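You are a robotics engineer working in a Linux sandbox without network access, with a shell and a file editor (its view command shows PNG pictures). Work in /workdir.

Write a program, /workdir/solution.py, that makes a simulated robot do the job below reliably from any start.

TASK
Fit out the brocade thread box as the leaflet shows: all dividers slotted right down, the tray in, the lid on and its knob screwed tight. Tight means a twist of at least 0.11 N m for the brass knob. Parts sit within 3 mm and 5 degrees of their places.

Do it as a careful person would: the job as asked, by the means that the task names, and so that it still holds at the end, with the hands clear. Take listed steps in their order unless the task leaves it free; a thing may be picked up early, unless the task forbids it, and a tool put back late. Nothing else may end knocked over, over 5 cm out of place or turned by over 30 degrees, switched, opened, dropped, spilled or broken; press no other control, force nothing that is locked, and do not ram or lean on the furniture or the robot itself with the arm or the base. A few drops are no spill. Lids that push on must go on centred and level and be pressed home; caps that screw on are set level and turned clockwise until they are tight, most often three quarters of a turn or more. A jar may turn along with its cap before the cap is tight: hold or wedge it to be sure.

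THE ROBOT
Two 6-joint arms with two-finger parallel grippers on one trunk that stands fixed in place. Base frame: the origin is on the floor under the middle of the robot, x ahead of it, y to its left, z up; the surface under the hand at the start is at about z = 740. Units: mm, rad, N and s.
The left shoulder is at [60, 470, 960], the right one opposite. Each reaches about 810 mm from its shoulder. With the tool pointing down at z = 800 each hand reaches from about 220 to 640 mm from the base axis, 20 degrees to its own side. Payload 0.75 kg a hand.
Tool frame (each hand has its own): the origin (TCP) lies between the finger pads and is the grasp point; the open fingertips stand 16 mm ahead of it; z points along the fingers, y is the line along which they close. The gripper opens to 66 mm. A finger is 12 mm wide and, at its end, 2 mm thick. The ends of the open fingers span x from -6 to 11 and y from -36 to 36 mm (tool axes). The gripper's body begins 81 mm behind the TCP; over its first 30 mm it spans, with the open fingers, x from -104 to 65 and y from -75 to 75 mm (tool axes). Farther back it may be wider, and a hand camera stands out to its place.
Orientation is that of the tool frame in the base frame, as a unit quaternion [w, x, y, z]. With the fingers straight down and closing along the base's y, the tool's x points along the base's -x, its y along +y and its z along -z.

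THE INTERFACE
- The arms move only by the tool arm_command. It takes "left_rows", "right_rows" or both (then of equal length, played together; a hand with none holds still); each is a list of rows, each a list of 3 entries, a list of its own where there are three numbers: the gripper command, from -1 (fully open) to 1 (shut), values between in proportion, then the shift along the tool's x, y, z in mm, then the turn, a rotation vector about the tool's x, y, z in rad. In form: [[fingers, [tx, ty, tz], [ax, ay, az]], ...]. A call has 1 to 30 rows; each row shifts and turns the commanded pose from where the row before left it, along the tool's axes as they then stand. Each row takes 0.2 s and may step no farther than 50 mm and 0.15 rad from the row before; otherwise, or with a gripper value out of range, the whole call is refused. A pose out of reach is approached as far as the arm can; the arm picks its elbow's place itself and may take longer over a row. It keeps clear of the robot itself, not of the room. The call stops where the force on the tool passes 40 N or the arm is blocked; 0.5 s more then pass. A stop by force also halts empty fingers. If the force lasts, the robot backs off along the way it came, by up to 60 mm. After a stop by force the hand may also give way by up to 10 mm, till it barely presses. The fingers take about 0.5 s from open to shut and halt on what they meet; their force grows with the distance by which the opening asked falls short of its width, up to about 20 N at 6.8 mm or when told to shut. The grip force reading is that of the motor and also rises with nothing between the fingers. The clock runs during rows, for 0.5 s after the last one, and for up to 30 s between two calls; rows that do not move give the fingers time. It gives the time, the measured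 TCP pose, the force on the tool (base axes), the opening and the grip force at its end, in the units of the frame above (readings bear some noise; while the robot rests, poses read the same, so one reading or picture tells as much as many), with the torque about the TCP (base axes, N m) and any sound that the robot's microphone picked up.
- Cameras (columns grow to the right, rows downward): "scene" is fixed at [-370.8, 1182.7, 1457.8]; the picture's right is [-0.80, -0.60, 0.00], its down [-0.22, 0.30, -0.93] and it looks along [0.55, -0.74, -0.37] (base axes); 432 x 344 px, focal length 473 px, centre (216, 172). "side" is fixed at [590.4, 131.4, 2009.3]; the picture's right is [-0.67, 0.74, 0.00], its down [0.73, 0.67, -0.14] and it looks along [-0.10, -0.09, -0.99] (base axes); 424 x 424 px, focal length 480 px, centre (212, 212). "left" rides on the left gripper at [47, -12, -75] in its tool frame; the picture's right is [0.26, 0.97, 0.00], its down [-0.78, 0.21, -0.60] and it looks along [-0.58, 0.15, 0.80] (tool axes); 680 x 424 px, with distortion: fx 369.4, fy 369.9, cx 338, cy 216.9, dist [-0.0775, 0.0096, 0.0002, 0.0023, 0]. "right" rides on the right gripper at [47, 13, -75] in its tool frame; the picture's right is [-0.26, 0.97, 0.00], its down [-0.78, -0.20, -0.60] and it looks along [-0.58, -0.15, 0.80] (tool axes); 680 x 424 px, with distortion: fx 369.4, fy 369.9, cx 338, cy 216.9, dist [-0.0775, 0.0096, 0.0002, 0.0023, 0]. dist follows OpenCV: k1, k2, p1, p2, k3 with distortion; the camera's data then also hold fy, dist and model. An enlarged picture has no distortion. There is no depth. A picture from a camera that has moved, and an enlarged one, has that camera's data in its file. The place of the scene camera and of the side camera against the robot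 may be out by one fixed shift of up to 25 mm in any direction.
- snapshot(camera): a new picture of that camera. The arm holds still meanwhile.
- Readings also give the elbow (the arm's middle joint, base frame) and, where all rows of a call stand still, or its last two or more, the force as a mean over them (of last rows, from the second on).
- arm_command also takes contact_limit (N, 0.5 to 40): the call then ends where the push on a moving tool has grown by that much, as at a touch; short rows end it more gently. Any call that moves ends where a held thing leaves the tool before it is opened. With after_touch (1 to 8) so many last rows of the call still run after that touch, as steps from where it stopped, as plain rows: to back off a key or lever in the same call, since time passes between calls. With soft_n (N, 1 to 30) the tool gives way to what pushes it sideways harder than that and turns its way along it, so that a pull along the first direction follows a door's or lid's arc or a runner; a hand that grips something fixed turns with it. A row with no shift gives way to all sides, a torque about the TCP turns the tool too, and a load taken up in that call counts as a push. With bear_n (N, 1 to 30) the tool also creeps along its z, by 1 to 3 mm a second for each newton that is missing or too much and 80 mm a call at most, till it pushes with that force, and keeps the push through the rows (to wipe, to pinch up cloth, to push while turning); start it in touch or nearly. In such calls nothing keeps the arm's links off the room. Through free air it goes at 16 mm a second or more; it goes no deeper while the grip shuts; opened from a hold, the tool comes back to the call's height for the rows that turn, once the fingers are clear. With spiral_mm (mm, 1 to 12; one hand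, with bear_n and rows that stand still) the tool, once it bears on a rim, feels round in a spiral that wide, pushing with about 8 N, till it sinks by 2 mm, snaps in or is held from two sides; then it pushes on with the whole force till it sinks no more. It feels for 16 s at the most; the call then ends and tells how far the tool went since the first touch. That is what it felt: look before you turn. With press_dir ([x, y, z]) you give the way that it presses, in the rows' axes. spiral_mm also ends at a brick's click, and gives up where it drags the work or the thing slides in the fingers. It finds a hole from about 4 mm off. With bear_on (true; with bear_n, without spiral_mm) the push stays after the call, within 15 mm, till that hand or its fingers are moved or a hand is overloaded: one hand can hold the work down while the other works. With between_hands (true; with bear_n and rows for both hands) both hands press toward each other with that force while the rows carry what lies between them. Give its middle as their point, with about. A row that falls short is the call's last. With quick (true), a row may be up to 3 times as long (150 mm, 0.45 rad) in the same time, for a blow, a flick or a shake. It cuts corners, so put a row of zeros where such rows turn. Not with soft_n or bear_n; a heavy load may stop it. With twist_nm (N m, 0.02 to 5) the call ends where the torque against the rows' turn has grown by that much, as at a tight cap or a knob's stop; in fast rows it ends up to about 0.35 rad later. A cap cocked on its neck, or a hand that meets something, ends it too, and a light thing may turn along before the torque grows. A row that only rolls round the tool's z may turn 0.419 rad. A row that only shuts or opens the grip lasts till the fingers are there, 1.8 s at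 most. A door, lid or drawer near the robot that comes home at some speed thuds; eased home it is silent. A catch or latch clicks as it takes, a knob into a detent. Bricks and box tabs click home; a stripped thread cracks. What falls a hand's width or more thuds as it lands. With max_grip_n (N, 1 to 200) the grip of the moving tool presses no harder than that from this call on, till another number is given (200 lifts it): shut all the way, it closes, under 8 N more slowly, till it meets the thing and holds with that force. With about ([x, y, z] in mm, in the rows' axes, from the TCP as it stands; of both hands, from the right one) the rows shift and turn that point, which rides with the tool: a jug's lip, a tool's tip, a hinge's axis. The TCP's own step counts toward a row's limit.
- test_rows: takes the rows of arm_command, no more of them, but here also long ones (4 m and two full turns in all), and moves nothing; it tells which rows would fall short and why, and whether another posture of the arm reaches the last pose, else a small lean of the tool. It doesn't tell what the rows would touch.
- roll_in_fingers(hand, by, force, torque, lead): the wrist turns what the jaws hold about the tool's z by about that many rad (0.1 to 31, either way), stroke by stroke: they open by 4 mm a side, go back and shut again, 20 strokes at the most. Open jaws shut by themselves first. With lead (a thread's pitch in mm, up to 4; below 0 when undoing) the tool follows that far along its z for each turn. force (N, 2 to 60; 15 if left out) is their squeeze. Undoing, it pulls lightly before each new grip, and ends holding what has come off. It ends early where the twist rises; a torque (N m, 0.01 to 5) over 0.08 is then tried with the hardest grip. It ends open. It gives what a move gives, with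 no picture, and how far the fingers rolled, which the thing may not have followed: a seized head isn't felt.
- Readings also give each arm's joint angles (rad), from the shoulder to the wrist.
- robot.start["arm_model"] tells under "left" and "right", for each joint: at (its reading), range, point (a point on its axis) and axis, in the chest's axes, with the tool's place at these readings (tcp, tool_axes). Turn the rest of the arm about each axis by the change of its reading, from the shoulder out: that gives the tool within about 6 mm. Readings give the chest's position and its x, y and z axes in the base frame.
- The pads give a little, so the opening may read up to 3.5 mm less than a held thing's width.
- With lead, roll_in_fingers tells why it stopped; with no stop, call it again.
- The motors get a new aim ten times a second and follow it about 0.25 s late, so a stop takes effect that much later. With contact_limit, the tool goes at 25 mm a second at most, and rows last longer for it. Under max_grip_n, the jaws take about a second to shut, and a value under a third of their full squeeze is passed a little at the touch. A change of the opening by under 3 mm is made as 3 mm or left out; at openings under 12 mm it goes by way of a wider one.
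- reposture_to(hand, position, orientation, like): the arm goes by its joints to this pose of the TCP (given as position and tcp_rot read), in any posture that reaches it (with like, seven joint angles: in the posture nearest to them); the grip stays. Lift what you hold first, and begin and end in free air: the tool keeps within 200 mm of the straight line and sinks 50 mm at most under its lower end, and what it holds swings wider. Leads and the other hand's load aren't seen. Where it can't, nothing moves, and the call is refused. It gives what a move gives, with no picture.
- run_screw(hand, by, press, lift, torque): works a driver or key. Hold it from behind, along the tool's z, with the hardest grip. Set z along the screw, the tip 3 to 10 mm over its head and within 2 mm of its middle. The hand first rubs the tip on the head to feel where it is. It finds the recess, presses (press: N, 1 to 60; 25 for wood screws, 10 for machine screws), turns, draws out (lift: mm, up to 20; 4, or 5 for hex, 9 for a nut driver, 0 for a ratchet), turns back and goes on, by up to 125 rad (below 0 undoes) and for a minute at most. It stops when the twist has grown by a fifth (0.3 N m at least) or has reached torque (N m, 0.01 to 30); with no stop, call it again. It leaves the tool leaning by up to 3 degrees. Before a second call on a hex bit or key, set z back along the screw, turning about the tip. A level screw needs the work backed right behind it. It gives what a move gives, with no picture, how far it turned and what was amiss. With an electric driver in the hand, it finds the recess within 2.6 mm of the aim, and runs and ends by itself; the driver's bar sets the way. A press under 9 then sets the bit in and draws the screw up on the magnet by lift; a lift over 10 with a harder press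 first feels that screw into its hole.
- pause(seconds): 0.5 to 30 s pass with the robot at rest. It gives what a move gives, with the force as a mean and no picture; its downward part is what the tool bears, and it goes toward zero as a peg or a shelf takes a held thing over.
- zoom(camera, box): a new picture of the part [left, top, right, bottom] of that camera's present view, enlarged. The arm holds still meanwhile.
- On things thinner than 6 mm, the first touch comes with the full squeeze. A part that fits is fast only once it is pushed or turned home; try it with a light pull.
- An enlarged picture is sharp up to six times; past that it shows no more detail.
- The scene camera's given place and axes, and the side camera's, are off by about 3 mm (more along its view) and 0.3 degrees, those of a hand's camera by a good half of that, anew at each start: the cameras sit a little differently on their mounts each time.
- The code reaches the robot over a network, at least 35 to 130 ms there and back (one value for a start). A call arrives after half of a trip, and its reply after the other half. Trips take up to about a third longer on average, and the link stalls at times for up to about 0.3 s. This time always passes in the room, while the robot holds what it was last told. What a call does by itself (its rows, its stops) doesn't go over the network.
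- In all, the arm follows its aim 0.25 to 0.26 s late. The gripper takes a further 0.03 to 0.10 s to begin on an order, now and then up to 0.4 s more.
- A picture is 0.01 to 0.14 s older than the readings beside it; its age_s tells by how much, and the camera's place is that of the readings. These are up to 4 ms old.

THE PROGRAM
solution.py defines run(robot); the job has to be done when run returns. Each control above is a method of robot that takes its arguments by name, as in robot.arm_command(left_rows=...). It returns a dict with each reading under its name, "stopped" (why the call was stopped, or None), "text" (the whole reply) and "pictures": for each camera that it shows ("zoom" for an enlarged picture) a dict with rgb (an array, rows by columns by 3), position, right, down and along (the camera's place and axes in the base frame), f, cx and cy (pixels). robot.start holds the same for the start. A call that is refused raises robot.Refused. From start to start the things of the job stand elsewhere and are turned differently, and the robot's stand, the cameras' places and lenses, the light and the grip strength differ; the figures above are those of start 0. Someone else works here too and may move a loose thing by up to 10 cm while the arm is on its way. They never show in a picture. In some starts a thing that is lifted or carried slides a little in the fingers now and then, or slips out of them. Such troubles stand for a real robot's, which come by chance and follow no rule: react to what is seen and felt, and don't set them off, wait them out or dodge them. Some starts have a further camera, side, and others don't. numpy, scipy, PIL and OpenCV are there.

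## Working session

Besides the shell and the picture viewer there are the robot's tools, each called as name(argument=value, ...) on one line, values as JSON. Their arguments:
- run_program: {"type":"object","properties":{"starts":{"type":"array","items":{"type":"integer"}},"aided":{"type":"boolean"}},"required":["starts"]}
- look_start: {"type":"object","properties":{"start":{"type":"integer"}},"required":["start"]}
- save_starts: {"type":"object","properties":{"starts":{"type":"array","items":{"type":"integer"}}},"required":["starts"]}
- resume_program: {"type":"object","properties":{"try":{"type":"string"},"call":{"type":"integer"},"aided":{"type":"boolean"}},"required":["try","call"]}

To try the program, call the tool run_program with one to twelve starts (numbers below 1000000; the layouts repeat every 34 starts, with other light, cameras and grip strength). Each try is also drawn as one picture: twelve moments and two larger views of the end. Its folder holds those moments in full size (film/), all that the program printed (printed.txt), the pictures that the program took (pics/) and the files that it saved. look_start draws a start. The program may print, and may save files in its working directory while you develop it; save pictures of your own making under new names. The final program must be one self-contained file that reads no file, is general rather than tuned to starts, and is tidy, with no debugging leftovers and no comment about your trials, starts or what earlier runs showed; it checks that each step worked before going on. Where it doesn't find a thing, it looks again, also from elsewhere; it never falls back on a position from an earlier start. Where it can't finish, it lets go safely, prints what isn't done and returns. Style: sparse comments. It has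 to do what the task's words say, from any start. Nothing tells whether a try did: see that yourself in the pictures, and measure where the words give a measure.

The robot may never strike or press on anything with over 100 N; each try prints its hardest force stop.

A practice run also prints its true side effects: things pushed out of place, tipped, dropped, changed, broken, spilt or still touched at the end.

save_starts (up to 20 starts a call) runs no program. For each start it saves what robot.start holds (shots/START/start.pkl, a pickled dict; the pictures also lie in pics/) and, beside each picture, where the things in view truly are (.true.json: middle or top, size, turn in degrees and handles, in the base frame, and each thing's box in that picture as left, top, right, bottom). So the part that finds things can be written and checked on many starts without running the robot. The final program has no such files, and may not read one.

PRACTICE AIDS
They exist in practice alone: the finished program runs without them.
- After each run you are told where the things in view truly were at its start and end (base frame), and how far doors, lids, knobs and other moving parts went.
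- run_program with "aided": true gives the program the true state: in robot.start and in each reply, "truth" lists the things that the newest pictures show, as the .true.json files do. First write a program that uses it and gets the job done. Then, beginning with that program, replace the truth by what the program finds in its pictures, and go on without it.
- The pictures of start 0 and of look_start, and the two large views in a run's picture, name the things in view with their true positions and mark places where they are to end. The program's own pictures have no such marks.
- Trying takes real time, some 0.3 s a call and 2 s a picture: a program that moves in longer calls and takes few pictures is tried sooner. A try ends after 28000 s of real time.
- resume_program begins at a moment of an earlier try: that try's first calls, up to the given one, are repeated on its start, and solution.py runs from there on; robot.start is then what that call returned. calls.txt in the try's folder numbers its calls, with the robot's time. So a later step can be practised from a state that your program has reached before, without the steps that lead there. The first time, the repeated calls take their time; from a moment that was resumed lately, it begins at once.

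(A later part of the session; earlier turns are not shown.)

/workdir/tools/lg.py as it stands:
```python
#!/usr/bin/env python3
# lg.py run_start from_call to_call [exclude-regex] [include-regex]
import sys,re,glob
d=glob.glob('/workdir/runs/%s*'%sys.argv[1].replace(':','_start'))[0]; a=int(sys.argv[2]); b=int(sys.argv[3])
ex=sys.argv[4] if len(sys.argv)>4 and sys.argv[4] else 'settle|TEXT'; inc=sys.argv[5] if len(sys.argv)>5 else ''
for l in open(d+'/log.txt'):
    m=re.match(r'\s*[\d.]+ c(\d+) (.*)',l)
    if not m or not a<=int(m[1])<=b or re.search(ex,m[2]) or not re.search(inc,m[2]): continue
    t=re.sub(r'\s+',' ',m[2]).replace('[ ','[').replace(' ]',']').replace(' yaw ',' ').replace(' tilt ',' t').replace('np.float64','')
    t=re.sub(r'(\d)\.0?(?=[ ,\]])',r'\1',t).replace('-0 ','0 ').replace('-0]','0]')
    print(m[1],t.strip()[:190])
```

```bash
cd /workdir; for s in 140 141 142 144 145 146 147; do echo "== $s"; n=$(grep 'CHECKPOINT.*knob' runs/038_start$s/log.txt | awk '{print $4}'); python3 tools/lg.py 038:$s $n $((n+95)) 'settle|STOPPED|fit v... knob 0.[0-3]|CHECK' | sed 's/stopped in row \([0-9]*\).*measured one/SNUG\1/; s/TEXT arm_command the left tool went since the first touch/went/' | grep -v "^[0-9]* \(at grasp\|shut\|lift\)" | head -24 | cut -c1-150; done
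```

```text
== 140
499 fit v094 box 0.88/61/61 [334.3 21.6 745.7] 84 t0.2 step [-0.8 0.7 1.6] [0 -0.1 0.2] true [334, 21] 746 -96 0
499 fit v094 lid 0.54/57/130 [333.8 21.5 817.7] 84.2 t0.2 step [0.2 0.4 0.1] [0.2 0.2 0.1] true [333, 22] 818 -96 0
499 LID? [1.1 0.6] [335.1 22.1 744.1] 83.8 t0 [334.2 21.3 745.7] 84 t0.0
499 ===== knob right cost 7 lean 0
502 fit v095 knob 0.86/34/34 [309.7 -133.8 746.4] 5.1 t0.2 step [-3.5 -0.4 2] [0.1 -0.1 0] true [308, -135] 746 -18 0
505 fit v096 knob 0.64/28/34 [309.9 -133.4 745.8] 5.1 t0 step [-0.7 -0.7 1.4] [0 0 0] true [308, -135] 746 -18 0
516 fit v097 knob 0.42/21/34 [309.8 -132.1 768.6] 4.8 t0.4 step [-0.8 -0.8 2] [0.1 0 0] true [308, -133] 768 -19 0
521 fit v098 lid 0.81/31/36 [334.5 22 816.4] 83.9 t0 step [0.3 0.1 -0.4] [0 0 -0.1] true [333, 22] 818 -96 0
523 fit v099 knob 0.44/20/34 [336.5 20.9 896.5] 145.2 t0.6 step [0 -0.2 0.4] [0.1 0 0] true [335, 20] 897 122 0
526 knob at [0.2 0.3 8.1] [-1.2 0.2 3.5] 24.5
527 TEXT arm_command the right tool went since the first touch: [-0.7, -5.3, -0.6]
527 knob at [-0.4 -4.6 7.3] [1.7 7.7 4.5] 24.4
532 fit v100 lid 0.84/32/36 [335.7 15.7 816.6] 84.9 t0.2 step [-6.2 -1.9 0.2] [0 0.1 1] true [335, 15] 818 -95 0
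540 stroke None 24.4 0.02 [2.9 2.2 5.8] [-1 0.9 -0.5]
544 stroke None 24.6 0.04 [0.3 1.7 5.3] [-0.5 2.5 1.1]
548 stroke None 24.9 0.04 [0.5 0.3 1.3] [0.3 1.1 0.1]
552 stroke None 24.4 -0.01 [-2.5 -1.5 1.1] [0.3 1.5 0.8]
556 stroke None 24.9 0.05 [1.1 -0.4 2.3] [0 0.6 -1.8]
560 stroke None 24.9 0.04 [-0.8 -1.5 4.3] [0.2 1.3 -0.5]
564 stroke SNUG14 24.4 -0.1 [-0.8 -1 1.1] [0.5 0.9 -3.5]
580 tighten [0, -0.01, 0.01] [0.12 0.17 0.13 0.16 0.17 0.21 0.26]
586 fit v101 box 0.86/56/61 [335.5 17.9 745] 85 t0.1 step [2.3 0.5 0.4] [0.1 -0.1 0.1] true [335, 17] 746 -95 0
586 fit v101 lid 0.56/58/133 [335 18.2 817.4] 85.2 t0.2 step [0.2 0.6 0.4] [0.1 -0.2 0.2] true [334, 18] 818 -95 0
590 fit v102 box 0.88/60/62 [336.4 18.3 744.3] 84.7 t0.1 step [0.5 -0.8 -0.7] [0.1 -0.1 -0.3] true [335, 17] 746 -95 0
== 141
507 fit v096 box 0.90/58/62 [380.2 67.9 745.3] 83.9 t0.4 step [-0.4 0.3 1.4] [0.1 -0.1 0] true [380, 69] 746 -95 0
507 fit v096 lid 0.51/58/135 [376.4 69.4 817] 85.3 t2.9 step [1.5 3.7 -0.2] [-2.2 -1.3 1.3] true [380, 70] 818 -95 0
507 LID? [1.8 4.9] [380.2 68.1 743.9] 83.9 t0 [379.9 67.5 745.3] 83.9 t0.0
507 ===== knob left cost 1 lean 0
511 fit v097 knob 0.91/34/34 [363.6 253.9 744.9] 0.3 t0 step [-2.9 -1 0] [0 0 0.4] true [360, 256] 746 -16 0
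514 fit v098 knob 0.78/30/34 [363.4 254.3 744] 0.3 t0 step [-0.2 0.4 -0.8] [0 0 0] true [360, 256] 746 -16 0
523 fit v099 knob 0.48/20/34 [363.2 255.2 765.2] 0.1 t0.1 step [0 -0.2 -0.3] [0 0 0] true [360, 257] 766 -16 0
529 fit v100 lid 0.44/11/27 [380.7 68.6 816.8] 83.9 t0 step [0.9 -0.6 0.3] [0 0 -0.1] true [380, 70] 818 -95 0
531 fit v101 lid 0.41/15/35 [380.8 67.8 817.1] 83.9 t0 step [0.1 -0.7 0.5] [0 0 -0.1] true [380, 70] 818 -95 0
533 fit v102 knob 0.51/23/34 [380.2 66.6 932.1] 151.8 t0.6 step [0.1 0 0] [0 0 0] true [380, 68] 934 135 0
536 knob at [0.7 -0.2 8.6] [-0.4 0.6 0.6] 25.2
537 went: [-1, -0.2, -6.2]
537 knob at [1.4 -2.8 1.7] [-0.6 1.9 4.4] 24.8
542 fit v103 lid 0.46/13/28 [380.2 69.1 817.1] 84 t0.1 step [1.2 0.7 0.1] [0 0 0.1] true [380, 71] 818 -95 0
544 fit v104 lid 0.42/17/37 [380.5 67.9 817.2] 84 t0.1 step [0 0.3 0.1] [0 0 0.1] true [380, 71] 818 -95 0
547 LOST the knob did not start on its stud
557 fit v106 knob 0.69/8/9 [434.5 -25.3 746.2] 0 t0.3 step [2.5 2.7 1.4] [0.3 -0.2 0] true [379, 54] 825 -170 90
560 fit v107 knob 0.72/11/13 [435.5 -26.5 749.8] 0 t0.7 step [3.5 5.5 4.9] [0.6 -0.4 0] true [379, 54] 825 -170 90
560 fit v107 knob 0.45/20/34 [370.6 -302.1 744.4] 0.1 t0.2 step [-1.4 1.9 -0.4] [0.2 0.1 0.1] true [379, 54] 825 -170 90
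580 fit v113 knob 0.88/11/11 [460.7 235.6 744.4] 0 t0.1 step [0.7 -0.4 -0.4] [0 0 0] true [379, 54] 825 -170 90
580 fit v113 knob 0.57/11/13 [429.4 -25.2 748.7] 0 t0.7 step [1.4 6.8 3.9] [0.7 -0.1 0] true [379, 54] 825 -170 90
583 fit v114 knob 0.73/10/13 [433.3 -25.8 749.5] 0 t0.6 step [1.3 6.2 4.7] [0.6 -0.2 0] true [379, 54] 825 -170 90
586 fit v115 knob 0.40/15/34 [581.6 -90 744.1] -0.2 t0.2 step [1.6 -2 -0.7] [-0.1 -0.1 -0.2] true [379, 54] 825 -170 90
586 fit v115 knob 0.40/14/34 [582.1 -89.2 743.1] -1.5 t1.4 step [22.1 -17.2 -1.8] [-0.9 -1 -1.5] true [379, 54] 825 -170 90
== 142
540 fit v101 box 0.70/54/62 [386.3 25.4 743.5] 72.5 t0.4 step [-2.4 0.9 -1.4] [-0.1 0 -0.7] true [377, 25] 746 -108 0
540 fit v101 lid 0.65/84/140 [384.7 26 816.2] 72.8 t0.2 step [0.5 1.4 0.7] [0.3 0.5 0.3] true [376, 26] 818 -108 0
540 LID? [0.8 1.9] [387.5 27.1 744.9] 73.2 t0 [385.9 25.1 743.5] 72.5 t0.0
540 ===== knob left cost 1.4 lean 0
544 fit v102 knob 0.72/26/34 [538.9 447.6 746.1] 46.2 t0 step [-6.6 5.1 1.2] [0 0 1.2] true [531, 447] 746 157 0
547 fit v103 knob 0.65/24/34 [538 448.3 747.2] 46.2 t0 step [-0.6 1.7 2.4] [0 0 0] true [531, 447] 746 157 0
562 fit v105 lid 0.55/20/35 [387.8 27.1 817.1] 72.9 t0 step [1.3 -0.7 0.9] [0 0 0] true [376, 26] 818 -108 0
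564 fit v106 knob 0.42/18/34 [387.1 25.9 896] 154.7 t0.4 step [-0.5 1.1 4.3] [0 0 0] true [376, 26] 896 -94 0
566 knob at [1 -0.5 9.9] [-3 3.2 1.1] 24.8
567 went: [0.8, -2.2, -10]
567 knob at [2.5 -3.8 -1.2] [0.7 -2.2 3.5] 23.0
572 fit v107 lid 0.56/23/35 [387.3 27.4 817.4] 72.9 t0.1 step [0.1 0.5 0.2] [0 0 0.1] true [376, 26] 818 -108 0
580 LOST the knob did not start on its stud
590 fit v109 knob 0.42/14/29 [624.8 300.6 743.4] 0.2 t0.2 step [-3.2 0.6 -1.5] [-0.1 0.2 0.2] true [377, -7] 824 65 90
== 144
590 fit v119 box 0.85/51/60 [356.6 -7.9 747.6] 72.2 t0.5 step [-3.1 -1.4 2.8] [-0.4 -0.2 -0.6] true [359, -4] 746 -106 0
590 fit v119 lid 0.63/72/115 [355.3 -7.6 815.5] 72.9 t0.6 step [0.1 0.8 -4.1] [0.7 0.8 0.7] true [359, -4] 818 -106 0
590 LID? [0.7 -1.8] [356.1 -4.5 744.9] 72.8 t0 [356 -7.9 747.6] 72.2 t0.0
590 ===== knob right cost 1.6 lean 0
593 fit v120 knob 0.84/34/34 [355.8 -176.5 748.2] -0.5 t0.2 step [3.6 2.1 2.8] [0.1 -0.2 -0.2] true [359, -176] 746 157 0
596 fit v121 knob 0.57/22/34 [356.4 -175.4 745.4] -0.5 t0 step [-0.8 -0.3 0.1] [0 0 0] true [359, -176] 746 157 0
612 fit v123 lid 0.85/32/34 [356.6 -5.8 817.6] 72.4 t0.1 step [0.6 -0.4 -0.6] [0 0 -0.1] true [359, -4] 818 -106 0
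614 fit v124 knob 0.41/15/34 [358.6 -6 894] 171.1 t0.2 step [-0.7 -0.4 2.9] [0 0 0] true [362, -6] 895 -32 1
619 knob at [-0.2 0.8 6.3] [-1.5 -1 -0.5] 24.5
620 TEXT arm_command the right tool went since the first touch: [-1.5, -5.4, -0.6]
620 knob at [-1.3 -4.1 6] [0.8 4.9 5.6] 24.1
625 fit v125 lid 0.89/33/34 [357.1 -12.7 817.1] 73.7 t0.2 step [-6.4 -2.5 -0.6] [-0.1 0.2 1.3] true [359, -11] 818 -105 0
630 stroke None 24.1 0.04 [1.1 2.4 5.1] [-0.6 0.5 -0.9]
634 stroke None 24.8 0 [-1 -1.7 -0.8] [0 0.4 -0.6]
638 stroke None 24.8 0.01 [-0.5 -1.1 -0.4] [-0.2 -0.1 -1.7]
642 stroke None 24.1 0.03 [-0.5 0 1.8] [0.1 0.3 -1.8]
646 stroke None 24.7 0.02 [-1.1 -0.6 0.4] [-0.2 0.2 -2.9]
650 stroke None 24.8 0.01 [-1.9 -3.7 1.4] [0.1 0.5 -2.9]
654 stroke SNUG14 24.3 -0.08 [1.3 2.9 0.6] [1.7 -0.4 -4.3]
672 tighten [-0.02, 0.01, -0.03] [0.04 0.1 0.12 0.14 0.16 0.19 0.19 0.27 0.26]
678 fit v126 box 0.70/68/77 [357 -12.9 743.4] 74.2 t0.2 step [0.1 0.2 -1.6] [0.2 0 0.5] true [360, -11] 746 -105 0
678 fit v126 lid 0.67/92/137 [356.3 -12.3 816.3] 74 t0.3 step [0.2 0.9 0.9] [-0.2 0.1 -0.3] true [359, -10] 818 -105 0
682 fit v127 box 0.83/56/59 [357.4 -11.8 745] 73.7 t0.2 step [1.1 0 1.6] [-0.1 0 -0.6] true [360, -11] 746 -105 0
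682 fit v127 lid 0.64/55/120 [357.2 -11.6 817.3] 73.7 t0.2 step [0 0 0.3] [0.2 -0.3 0] true [359, -10] 818 -105 0
== 145
494 fit v095 box 0.95/34/34 [345.6 -8.4 746.1] 65.2 t0.5 step [-0.6 0.8 2] [0.1 -0.2 -0.1] true [348, -11] 746 -115 0
494 fit v095 box 0.95/34/34 [345.5 -8.4 746.2] 65.3 t0.5 step [-0.6 0.8 2.1] [0.1 -0.2 0] true [348, -11] 746 -115 0
494 fit v095 lid 0.63/86/140 [344.9 -7.3 817.9] 65.5 t0.2 step [0.5 1.6 1.7] [0.5 0.3 0.2] true [347, -10] 818 -115 0
494 LID? [1.3 2.8] [346.1 -8.4 744.2] 65.3 t0 [346.1 -8.4 744.2] 65.3 t0.0
494 ===== knob left cost 3.6 lean 0
498 fit v096 knob 0.84/34/34 [534.8 403 743.8] 45 t0.1 step [1.2 -1.8 -1.3] [0.1 0 0] true [538, 399] 746 -107 0
501 fit v097 knob 0.66/31/34 [534.1 403 742.9] 44.9 t0 step [0 -0.2 -2.2] [0 0 0] true [538, 399] 746 -107 0
511 fit v098 knob 0.49/22/34 [532.2 403.8 761] 44.7 t0.5 step [0.9 -0.4 -1.6] [0 0 0] true [536, 400] 763 -107 0
517 fit v099 lid 0.51/20/35 [344.9 -7 817.5] 65.3 t0.1 step [0.7 1.7 1.3] [0.1 0 0] true [347, -10] 818 -115 0
519 fit v100 knob 0.52/22/34 [345.6 -5.5 886.5] 151.1 t0.8 step [0.2 -0.1 -0.4] [0 0 0] true [348, -10] 887 0 1
525 knob at [0.5 0.1 8.6] [-1.5 3.4 -0.3] 24.5
526 went: [0.2, -1.1, -4.2]
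526 knob at [1.4 -3.6 3.9] [-6.8 7.6 7.4] 24.1
531 fit v101 lid 0.55/20/35 [346.1 -8.7 817.5] 67.4 t0.1 step [-1 -1.8 0] [0 0 2.1] true [349, -12] 818 -113 0
538 stroke None 24.1 0.01 [-2.6 4.1 1.4] [0.1 -0.1 -1.1]
542 stroke None 24.7 0.04 [-0.9 2.2 4] [-0.3 -0.4 -3.1]
546 stroke None 24.7 0 [1.6 -2.8 6.2] [-0.5 -0.3 -3.3]
550 stroke None 24.3 0.04 [-3.5 7 -0.4] [-0.5 -0.1 -3.6]
554 stroke None 24.7 0.03 [-1.5 1.5 1.4] [0.4 -0.9 -3.2]
558 stroke SNUG5 24.7 -0.05 [1.5 -2.1 0.5] [0.1 0.4 -5.4]
== 146
489 fit v095 box 0.75/58/64 [346.4 2.7 743] 64.1 t0 step [-1.3 -1.1 -1.9] [0.1 0 -0.2] true [349, 3] 746 -116 0
489 fit v095 lid 0.69/93/140 [346.1 3.6 815.7] 64.4 t0.1 step [0.7 0.6 0.6] [0.2 0.1 0.3] true [349, 4] 818 -116 0
489 LID? [-1 1] [345.9 4.4 744.9] 64.3 t0 [346.4 2.7 743] 64.1 t0.0
489 ===== knob left cost 1.4 lean 0
493 LOST the knob is not where it was
496 fit v097 knob 0.86/32/34 [544.9 355.4 744.2] 0 t0.1 step [0.9 -0.6 0.4] [-0.1 -0.1 0] true [551, 352] 746 82 0
499 fit v098 knob 0.90/34/34 [545.2 355 743.3] -0.3 t0.1 step [1.2 -1 -0.4] [-0.1 -0.1 -0.3] true [551, 352] 746 82 0
499 ===== knob left cost 1.4 lean 0
502 fit v099 knob 0.86/33/34 [544.5 355.7 744.8] -0.4 t0.1 step [-0.4 0.6 1.1] [0 -0.1 -0.1] true [551, 352] 746 82 0
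505 fit v100 knob 0.71/31/34 [544.8 355.4 743.9] -0.4 t0 step [-0.4 -0.2 0.1] [0 0 0] true [551, 352] 746 82 0
513 fit v101 knob 0.57/25/34 [544.3 356.4 764.3] -0.3 t0.1 step [-0.1 0.2 0.5] [0 -0.1 0] true [552, 353] 766 82 0
519 fit v102 lid 0.47/18/35 [346.7 4.1 815.2] 64.7 t0 step [0.8 -0.3 -0.8] [0 0 0.5] true [349, 4] 818 -116 0
521 fit v103 knob 0.57/25/34 [347.4 3.1 888.4] 133.4 t0.2 step [0 0 0] [0 0 0] true [350, 3] 889 -145 0
524 knob at [1.8 -1 12.2] [0.1 -0.4 -0.1] 24.8
525 went: [-5.6, 0.1, -3.7]
525 knob at [-3.3 -1.6 8.6] [5.9 -7.9 6.7] 24.5
530 fit v104 lid 0.50/20/36 [345.2 4.3 814.4] 64.5 t0 step [-0.6 1.4 -0.8] [0 0 -0.2] true [347, 3] 818 -116 0
536 stroke None 24.5 0.04 [0.6 -0.6 5.4] [-0.7 -0.8 -0.1]
540 stroke None 24.8 0.03 [-2.8 3 3.5] [-0.9 -0.8 -1.2]
544 stroke None 24.5 0.03 [-0.1 -1.6 5.5] [-0.4 -0.9 -1.1]
548 stroke None 24.5 0.02 [-1.2 1.6 4.6] [0 -1.3 -1.5]
552 stroke None 24.8 0.02 [-1 1.8 5.7] [-0.3 -0.9 -2.7]
556 stroke None 24.8 0 [-2.1 2.5 1.9] [-0.3 -1.1 -3.8]
560 stroke SNUG15 24.5 -0.12 [2.3 -2.3 1.4] [-0.7 -2.4 -3.8]
== 147
515 fit v097 box 0.92/34/34 [385.9 33.2 745.7] 66.2 t0.3 step [-1.2 -0.4 1.9] [0 -0.2 -0.3] true [388, 32] 746 -114 0
515 fit v097 box 0.92/34/34 [385.9 33.2 745.8] 66.2 t0.3 step [-1.2 -0.4 2] [0 -0.2 -0.3] true [388, 32] 746 -114 0
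515 fit v097 lid 0.53/79/140 [385.7 34.9 817.5] 66.3 t0.1 step [0.4 0.4 1.8] [0.2 0.2 -0.2] true [388, 33] 818 -114 0
515 LID? [-0.4 2.3] [385.8 34.4 743.8] 66.5 t0 [385.8 34.4 743.8] 66.5 t0.0
515 ===== knob left cost 1.5 lean 0
519 fit v098 knob 0.89/34/34 [439.7 402.7 746.7] 45.1 t0.2 step [7.1 -6.5 2.3] [-0.2 -0.1 0.1] true [443, 402] 746 20 0
522 fit v099 knob 0.69/32/34 [440.5 403.1 746.2] 45.1 t0.1 step [-0.2 1 1.7] [0 0 0] true [443, 402] 746 20 0
535 fit v101 lid 0.44/17/36 [386.1 33.9 815.2] 66.5 t0 step [-0.3 -0.4 -0.6] [0 0 0] true [388, 33] 818 -114 0
537 fit v102 knob 0.51/20/34 [388.1 32.5 889.3] 165.1 t0.6 step [-0.1 0.2 3.6] [0 -0.1 0] true [391, 32] 890 140 1
543 knob at [1.5 -1.2 11.3] [0.5 -0.1 0] 24.6
544 went: [-4.5, 2.5, -6.7]
544 knob at [-2.9 0.8 4.4] [-1.2 1.7 2.2] 24.3
549 fit v103 lid 0.52/21/36 [385.8 36.6 814.6] 66.6 t0.1 step [2.3 1.3 -0.6] [0 -0.1 0.1] true [387, 34] 818 -114 0
553 stroke None 24.3 0.05 [0.1 -1.1 8.5] [-0.8 -1.1 -0.3]
557 stroke None 24.6 0.03 [2 -1.9 -0.2] [-0.7 -1.3 -1.5]
561 stroke None 24.6 0.01 [0.5 0.2 7.6] [-0.7 -0.1 -3]
565 stroke None 24.2 0.01 [0.7 -2 3.5] [-0.2 -1.4 -3]
569 stroke None 24.6 0.04 [1.7 -0.7 4.1] [-0.4 -1.2 -3.4]
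573 stroke SNUG5 24.6 -0.02 [0.9 -2.3 -0.4] [-0.8 -0.8 -3.7]
606 tighten [0, 0.01, 0.03] [0.01 0 -0.01 0.01 0.05 0.03 0.01 0.02 0.02 0.01 -0.01 0.03 0.03 0.01 0.03 0.02 -0.03 0.01 0.01 0.04 -0.01 0.04 0.01 -0.03
607 Traceback (most recent call last):
```

```bash
cd /workdir && ls && wc -l src/*.py && cat src/d_arm.py
```

```text
__pycache__
begin.py
exp.py
exp2.py
exp3.py
exp4.py
exp5.py
exp6.py
exp7.py
exp_fin.py
lib0.py
mk.sh
pics
runs
shots
solution.py
src
src_v1
src_v2
src_v3
src_v4
src_v5
start0
tail.py
tools
  113 src/a_geom.py
  184 src/b_shapes.py
  259 src/c_vision.py
  286 src/d_arm.py
  286 src/e_cell.py
  362 src/f_hands.py
  362 src/g_job.py
 1852 total


# ---------------------------------------------------------------- the arms

JOINTS = [0, 1, 3, 4, 5, 6]
FRICTION = np.array([3, 15, -10, 5, 6, 3]) * 1e-3
REACH, HAND, OPEN, WRIST, TOUCH = 597., 200., 66., 2.8, 6.
# Likely size of the unknowns: six joint offsets, four joints' bend under weight, the camera's shift and turn.
ERRORS = np.r_[np.radians([.7, .7, .9, 2., 1.3, 3.5, .4, .4, .4, .4]), .4, .4, .4, np.radians([.2, .2, .2])]


class Trouble(Exception):
    """A step didn't work."""


class Lost(Trouble):
    """A part isn't where it was thought to be."""


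class Slipped(Lost):
    """A part has left the fingers."""


class Arm:
    """Poses are true ones: the readings corrected by the errors that calibration finds."""

    def __init__(self, robot, name):
        start, model = robot.start, robot.start['arm_model'][name]
        chest = pose(start['chest position'], square(start['chest axes']))
        self.robot, self.name = robot, name
        self.side = 1 if name == 'left' else -1
        self.zero, self.limits = (np.array(model[k], float)[JOINTS] for k in ('at', 'range'))
        self.points = apply(chest, np.array(model['point'])[JOINTS])
        self.axes = unit(np.array(model['axis'])[JOINTS] @ chest[:3, :3].T)
        self.shoulder = self.points[1]
        self.home = chest @ pose(model['tcp'], square(model['tool_axes']))
        self.errors = np.zeros(len(ERRORS))
        self.q, self.goal, self.aim = self.zero, self.zero, self.home
        self.droop = np.zeros(6)
        self.width, self.load, self.mate = OPEN, None, None
        self.read(start)
        self.lens = View(start['pictures'][name])
        self.mount = self.stated_mount = inv(self.chain(self.q)[0]) @ self.lens.T

    def chain(self, q):
        """The tool's pose as it would be read at these joint angles, and its Jacobian."""
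        R, p, J = np.eye(3), np.zeros(3), np.zeros((6, 6))
        for i, (point, axis) in enumerate(zip(self.points, self.axes)):
            J[i, :3], J[i, 3:] = R @ point + p, R @ axis
            R = R @ rot(axis * (q[i] - self.zero[i]))
            p = J[i, :3] - R @ point
        T = pose(p, R) @ self.home
        J[:, :3] = np.cross(J[:, 3:], T[:3, 3] - J[:, :3])
        return T, J.T

    def solve(self, T, q):
        for _ in range(40):
            F, J = self.chain(q)
            miss = np.r_[T[:3, 3] - F[:3, 3], HAND * rotvec(T[:3, :3] @ F[:3, :3].T)]
            if np.abs(miss).max() < .01:
                return q
            J[3:] *= HAND
            step = np.linalg.solve(J.T @ J + 4 * np.eye(6), J.T @ miss)
            q = q + step * min(1, .4 / np.abs(step).max())
        return None

    def bend(self, q, errors=None):
        errors = self.errors if errors is None else errors
        return errors[:6] + np.r_[0, errors[6:10] * self.chain(q)[1][2, 1:5] / [500, 300, 200, 200], 0]

    def tool(self, q=None, errors=None):
        q = self.q if q is None else q
        return self.chain(q + self.bend(q, errors))[0]

    @property
    def T(self):
        return self.tool()

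    def camera(self, q, errors=None):
        return nudge(self.tool(q, errors) @ self.mount, (self.errors if errors is None else errors)[10:])

    def stretch(self, T):
        """How far the wrist is from the shoulder, plus what the shoulder's limit costs when the wrist is low."""
        out = T[..., :3, 3] - HAND * T[..., :3, 2] - self.shoulder
        return np.linalg.norm(out, axis=-1) + np.clip(3 - out[..., 2] / 4.2, 0, 30)

    def wrist_bend(self, T):
        """The angle between forearm and tool; the wrist works badly when it is nearly straight."""
        out = T[..., :3, 3] - HAND * T[..., :3, 2] - self.shoulder
        way = unit(out)
        along = np.minimum(np.linalg.norm(out, axis=-1, keepdims=True) / (REACH + 9), 1)
        forearm = along * way - np.sqrt(1 - along ** 2) * unit(UP - way * way[..., 2:])
        return np.arccos(np.clip((forearm * T[..., :3, 2]).sum(-1), -1, 1))

    def strain(self, T, lift):
        """How ill it suits the arm to be at these poses and as much above them; infinite where it can't."""
        far = np.maximum(self.stretch(T), self.stretch(raised(T, lift)))
        out = T[..., :2, 3] - self.shoulder[:2]
        twist = np.degrees(np.abs(wrap(np.arctan2(-T[..., 0, 1], T[..., 1, 1]) - np.arctan2(out[..., 1], out[..., 0]))))
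        bend = self.wrist_bend(T)
        cost = np.maximum(far - 555, 0) ** 2 / 80 + twist / 16 + 25 * np.maximum(.7 - bend, 0)
        return np.where((far < REACH - 2) & (twist < 125) & (bend > .42), cost, np.inf)

    def joints(self, T, near=None):
        """The joint readings at which the tool is at T, or None."""
        if self.stretch(T) > REACH + 6:
            return None
        if near is None:
            out = T[:3, 3] - HAND * T[:3, 2] - self.shoulder
            way = np.arctan2(out[1], out[0])
            near = np.array([-self.side * way, .4, 1.2, 0, 1.3, self.side * wrap(np.arctan2(-T[0, 1], T[1, 1]) - way)])
        q = self.solve(T, near)
        if q is None:
            return None
        q = q - self.bend(q - self.bend(q))
        q[5] = wrap(q[5])
        fine = (q > self.limits[:, 0] + .01).all() and (q < self.limits[:, 1] - .01).all()
        return q if fine and q[2] > .2 and q[4] > .3 and abs(q[3]) < 1.9 else None

    def can(self, *poses):
        return all(self.joints(T) is not None for T in poses)

    def drawn_in(self, T, margin=8.):
        """T, moved level toward the shoulder as far as is needed to reach it."""
        inward = unit((self.shoulder - T[:3, 3] + HAND * T[:3, 2]) * [1, 1, 0])
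        for _ in range(4):
            T = pose(inward * max(self.stretch(T) - REACH + margin, 0)) @ T
        return T

    def read(self, reply):
        w, x, y, z = reply[self.name + '_tcp_rot']
        T = pose(reply[self.name + '_position'], Rotation.from_quat([x, y, z, w]).as_matrix())
        coarse = np.array(reply[self.name + '_joint angles'], float)[JOINTS]
        q = self.solve(T, coarse)
        self.q = coarse if q is None else q
        self.opening, self.force = reply[self.name + '_opening'], np.array(reply[self.name + '_force'])
        self.twist = reply[self.name + '_ft_torque'][2]

    def rebase(self):
        """Takes the present pose as the commanded one, after a call that the robot has cut short or steered itself."""
        self.goal, self.aim = self.q, self.chain(self.q)[0]

    def rows(self, rows, **options):
        grip = 1 - 2 * self.width / OPEN
        rows = [[grip, np.asarray(d[:3], float).tolist(), np.asarray(d[3:], float).tolist()] for d in rows]
        reply = self.robot.arm_command(**{self.name + '_rows': rows}, **options)
        self.read(reply)
        if self.load and not self.holds(self.load):
            self.load = None
            self.rebase()
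            raise Slipped(f'a part slipped out of the {self.name} hand')
        return reply

    def holds(self, width):
        return -min(.65 * width, 3.6) < self.opening - width < 2

    def follow(self, path, **options):
        """Runs through these joint readings, one a row. Returns why it was stopped, if it was."""
        poses = [self.aim]
        for q in path:
            A, B = poses[-1], self.chain(q - self.droop)[0]
            d = offset(A, B)
            n = int(max(np.linalg.norm(d[:3]) / 49, np.linalg.norm(d[3:]) / .148)) + 1
            poses += [between(A, B, (i + 1) / n) for i in range(n)]
        rows = [offset(A, B) for A, B in zip(poses, poses[1:])]
        self.goal, self.aim = path[-1], poses[-1]
        for i in range(0, len(rows), 30):
            stopped = self.rows(rows[i:i + 30], **options)['stopped']
            if stopped:
                self.rebase()
                return stopped
        return None

    def travel(self, *poses):
        """Goes through free air, by the joints, by way of these poses."""
        path = [self.goal]
        for T in poses:
            a, b = path[-1], self.joints(T)
            if b is None:
                raise Trouble(f'the {self.name} arm has no posture for a pose')
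            marks = [self.chain(a + s * (b - a))[0] for s in np.linspace(0, 1, 9)]
            steps = np.array([offset(A, B) for A, B in zip(marks, marks[1:])])
            n = int(8 * max(np.linalg.norm(steps[:, :3], axis=1).max() / 32, np.linalg.norm(steps[:, 3:], axis=1).max() / .11)) + 2
            s = np.arange(1, n + 1) / n
            path += [a + t * (b - a) for t in s - np.sin(2 * np.pi * s) / 20]
        stopped = self.follow(path[1:] + path[-1:])
        if stopped:
            raise Trouble(f'the {self.name} arm was stopped: {stopped}')

    def line(self, T, pace):
        A = self.tool(self.goal)
        d = offset(A, T)
        n = int(max(np.linalg.norm(d[:3]), 200 * np.linalg.norm(d[3:])) / pace) + 1
        path = [self.goal]
        for i in range(n):
            path.append(self.joints(between(A, T, (i + 1) / n), path[-1]))
            if path[-1] is None:
                raise Trouble(f'a pose is beyond the reach of the {self.name} arm')
        return path[1:]

    def glide(self, T, pace=10., shake=1., rest=8, **options):
        """Goes straight to T. A tremble about as large as the joints' friction keeps them from lagging."""
        path = self.line(T, pace)
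        sizes = np.r_[np.full(len(path), shake), np.linspace(1.2, .7, rest) * shake]
        path += path[-1:] * rest
        sizes *= (-1) ** (np.arange(len(sizes))[::-1] // 2)
        path = [q + FRICTION * size for q, size in zip(path, sizes)] + path[-1:]
        return self.follow(path, **options)

    def settle(self, T, pace=10., within=(1., 1., 2., .5, .5, .5), tries=3, frame=None):
        """Glides to T and learns how far the joints droop there, till the frame is within so many mm and degrees.

        Returns False if the hand has come down on something."""
        frame = pose(T[:3, 3]) if frame is None else frame
        for i in range(tries):
            if self.glide(T, pace, 1.2) or self.force[2] > TOUCH:
                return False
            miss = offset(frame, self.T @ inv(T) @ frame)
            good = (np.abs(np.r_[miss[:3], np.degrees(miss[3:])]) < within).all()
            log('   settle', i, showd(miss), self.force)  #dev
            self.droop = self.droop + (self.q - self.goal) * (.25 if good else (.75, .5, .35)[min(i, 2)])
            if good:
                break
        return True

    def rub(self, force, shift=(0, 0, 0), rows=8, **options):
        """Bears straight down with that force while the tool is shifted."""
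        R = self.aim[:3, :3]
        self.rows([np.r_[R.T @ shift / rows, 0, 0, 0]] * rows, bear_n=force, press_dir=(-R[2]).tolist(), **options)
        self.rebase()

    def roll(self, angle, rate=.4, sink=0., **options):
        """Turns the tool about its own axis, clockwise for fingers that point down. Returns why it was stopped."""
        n = int(abs(angle) / rate) + 1
        stopped = self.rows([[0, 0, sink / n, 0, 0, angle / n]] * n, **options)['stopped']
        self.goal, self.aim = self.goal - np.eye(6)[5] * self.side * angle, nudge(self.aim, [0, 0, sink, 0, 0, angle])
        if stopped or 'bear_n' in options:
            self.rebase()
        return stopped

    def wind_back(self, sink=0.):
        self.roll(self.side * self.goal[5] - WRIST, sink=sink)

    def grip(self, width, **options):
        self.width, self.load = width, None
        self.rows([np.zeros(6)], **options)

    def pause(self, seconds):
        self.read(self.robot.pause(seconds=seconds))

    def look(self, points=None):
        """A picture from this hand, enlarged about the points if there are any."""
        if points is None:
            return self.view(self.robot.snapshot(camera=self.name))
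        uv = self.lens.pixels(apply(inv(self.camera(self.q)), points))
        size = np.array([self.lens.w, self.lens.h])
        half = size / 2 * np.clip(((uv.max(0) - uv.min(0) + 30) / size).max(), .2, 1)
        middle = np.clip((uv.max(0) + uv.min(0)) / 2, half, size - half)
        return self.view(self.robot.zoom(camera=self.name, box=np.r_[middle - half, middle + half].tolist()))

    def view(self, reply):
        view = View(next(iter(reply['pictures'].values())))
        q = self.solve(view.T @ inv(self.stated_mount), self.q)
        view.q = self.q = self.q if q is None else q
        view.T, view.other = self.camera(view.q), self.mate.T
        view.hide_fingers(self.name, self.opening)
        return view

    def find_mount(self, views):
        """Learns from the fingertips in its pictures how the camera truly sits on the hand."""
        views = [copy(v) for v in views]
        for v in views:
            v.T, v.hidden = self.stated_mount, np.zeros_like(v.hidden)
        found = fit(views, SHAPES['fingers'], pose(), carried(spread(2., .17), inv(self.stated_mount)), tries=3)
        if found.good(.5):
            self.mount = inv(found.T) @ self.stated_mount

    def viewpoint(self, target, azimuth, elevation, distance, roll=0.):
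        """The tool pose from which the camera sees the target between the fingertips; azimuth is that of the sight line."""
        R = pointing(azimuth, np.radians(67) - elevation) @ rot([self.side * .12, 0, 0])
        ray = rot([0, 0, azimuth]) @ [np.cos(elevation), 0, -np.sin(elevation)]
        R = rot(ray * roll) @ R
        return pose(target - distance * ray - R @ self.mount[:3, 3], R)

    def bearing(self, p):
        return np.arctan2(p[1] - self.shoulder[1], p[0] - self.shoulder[0])
```

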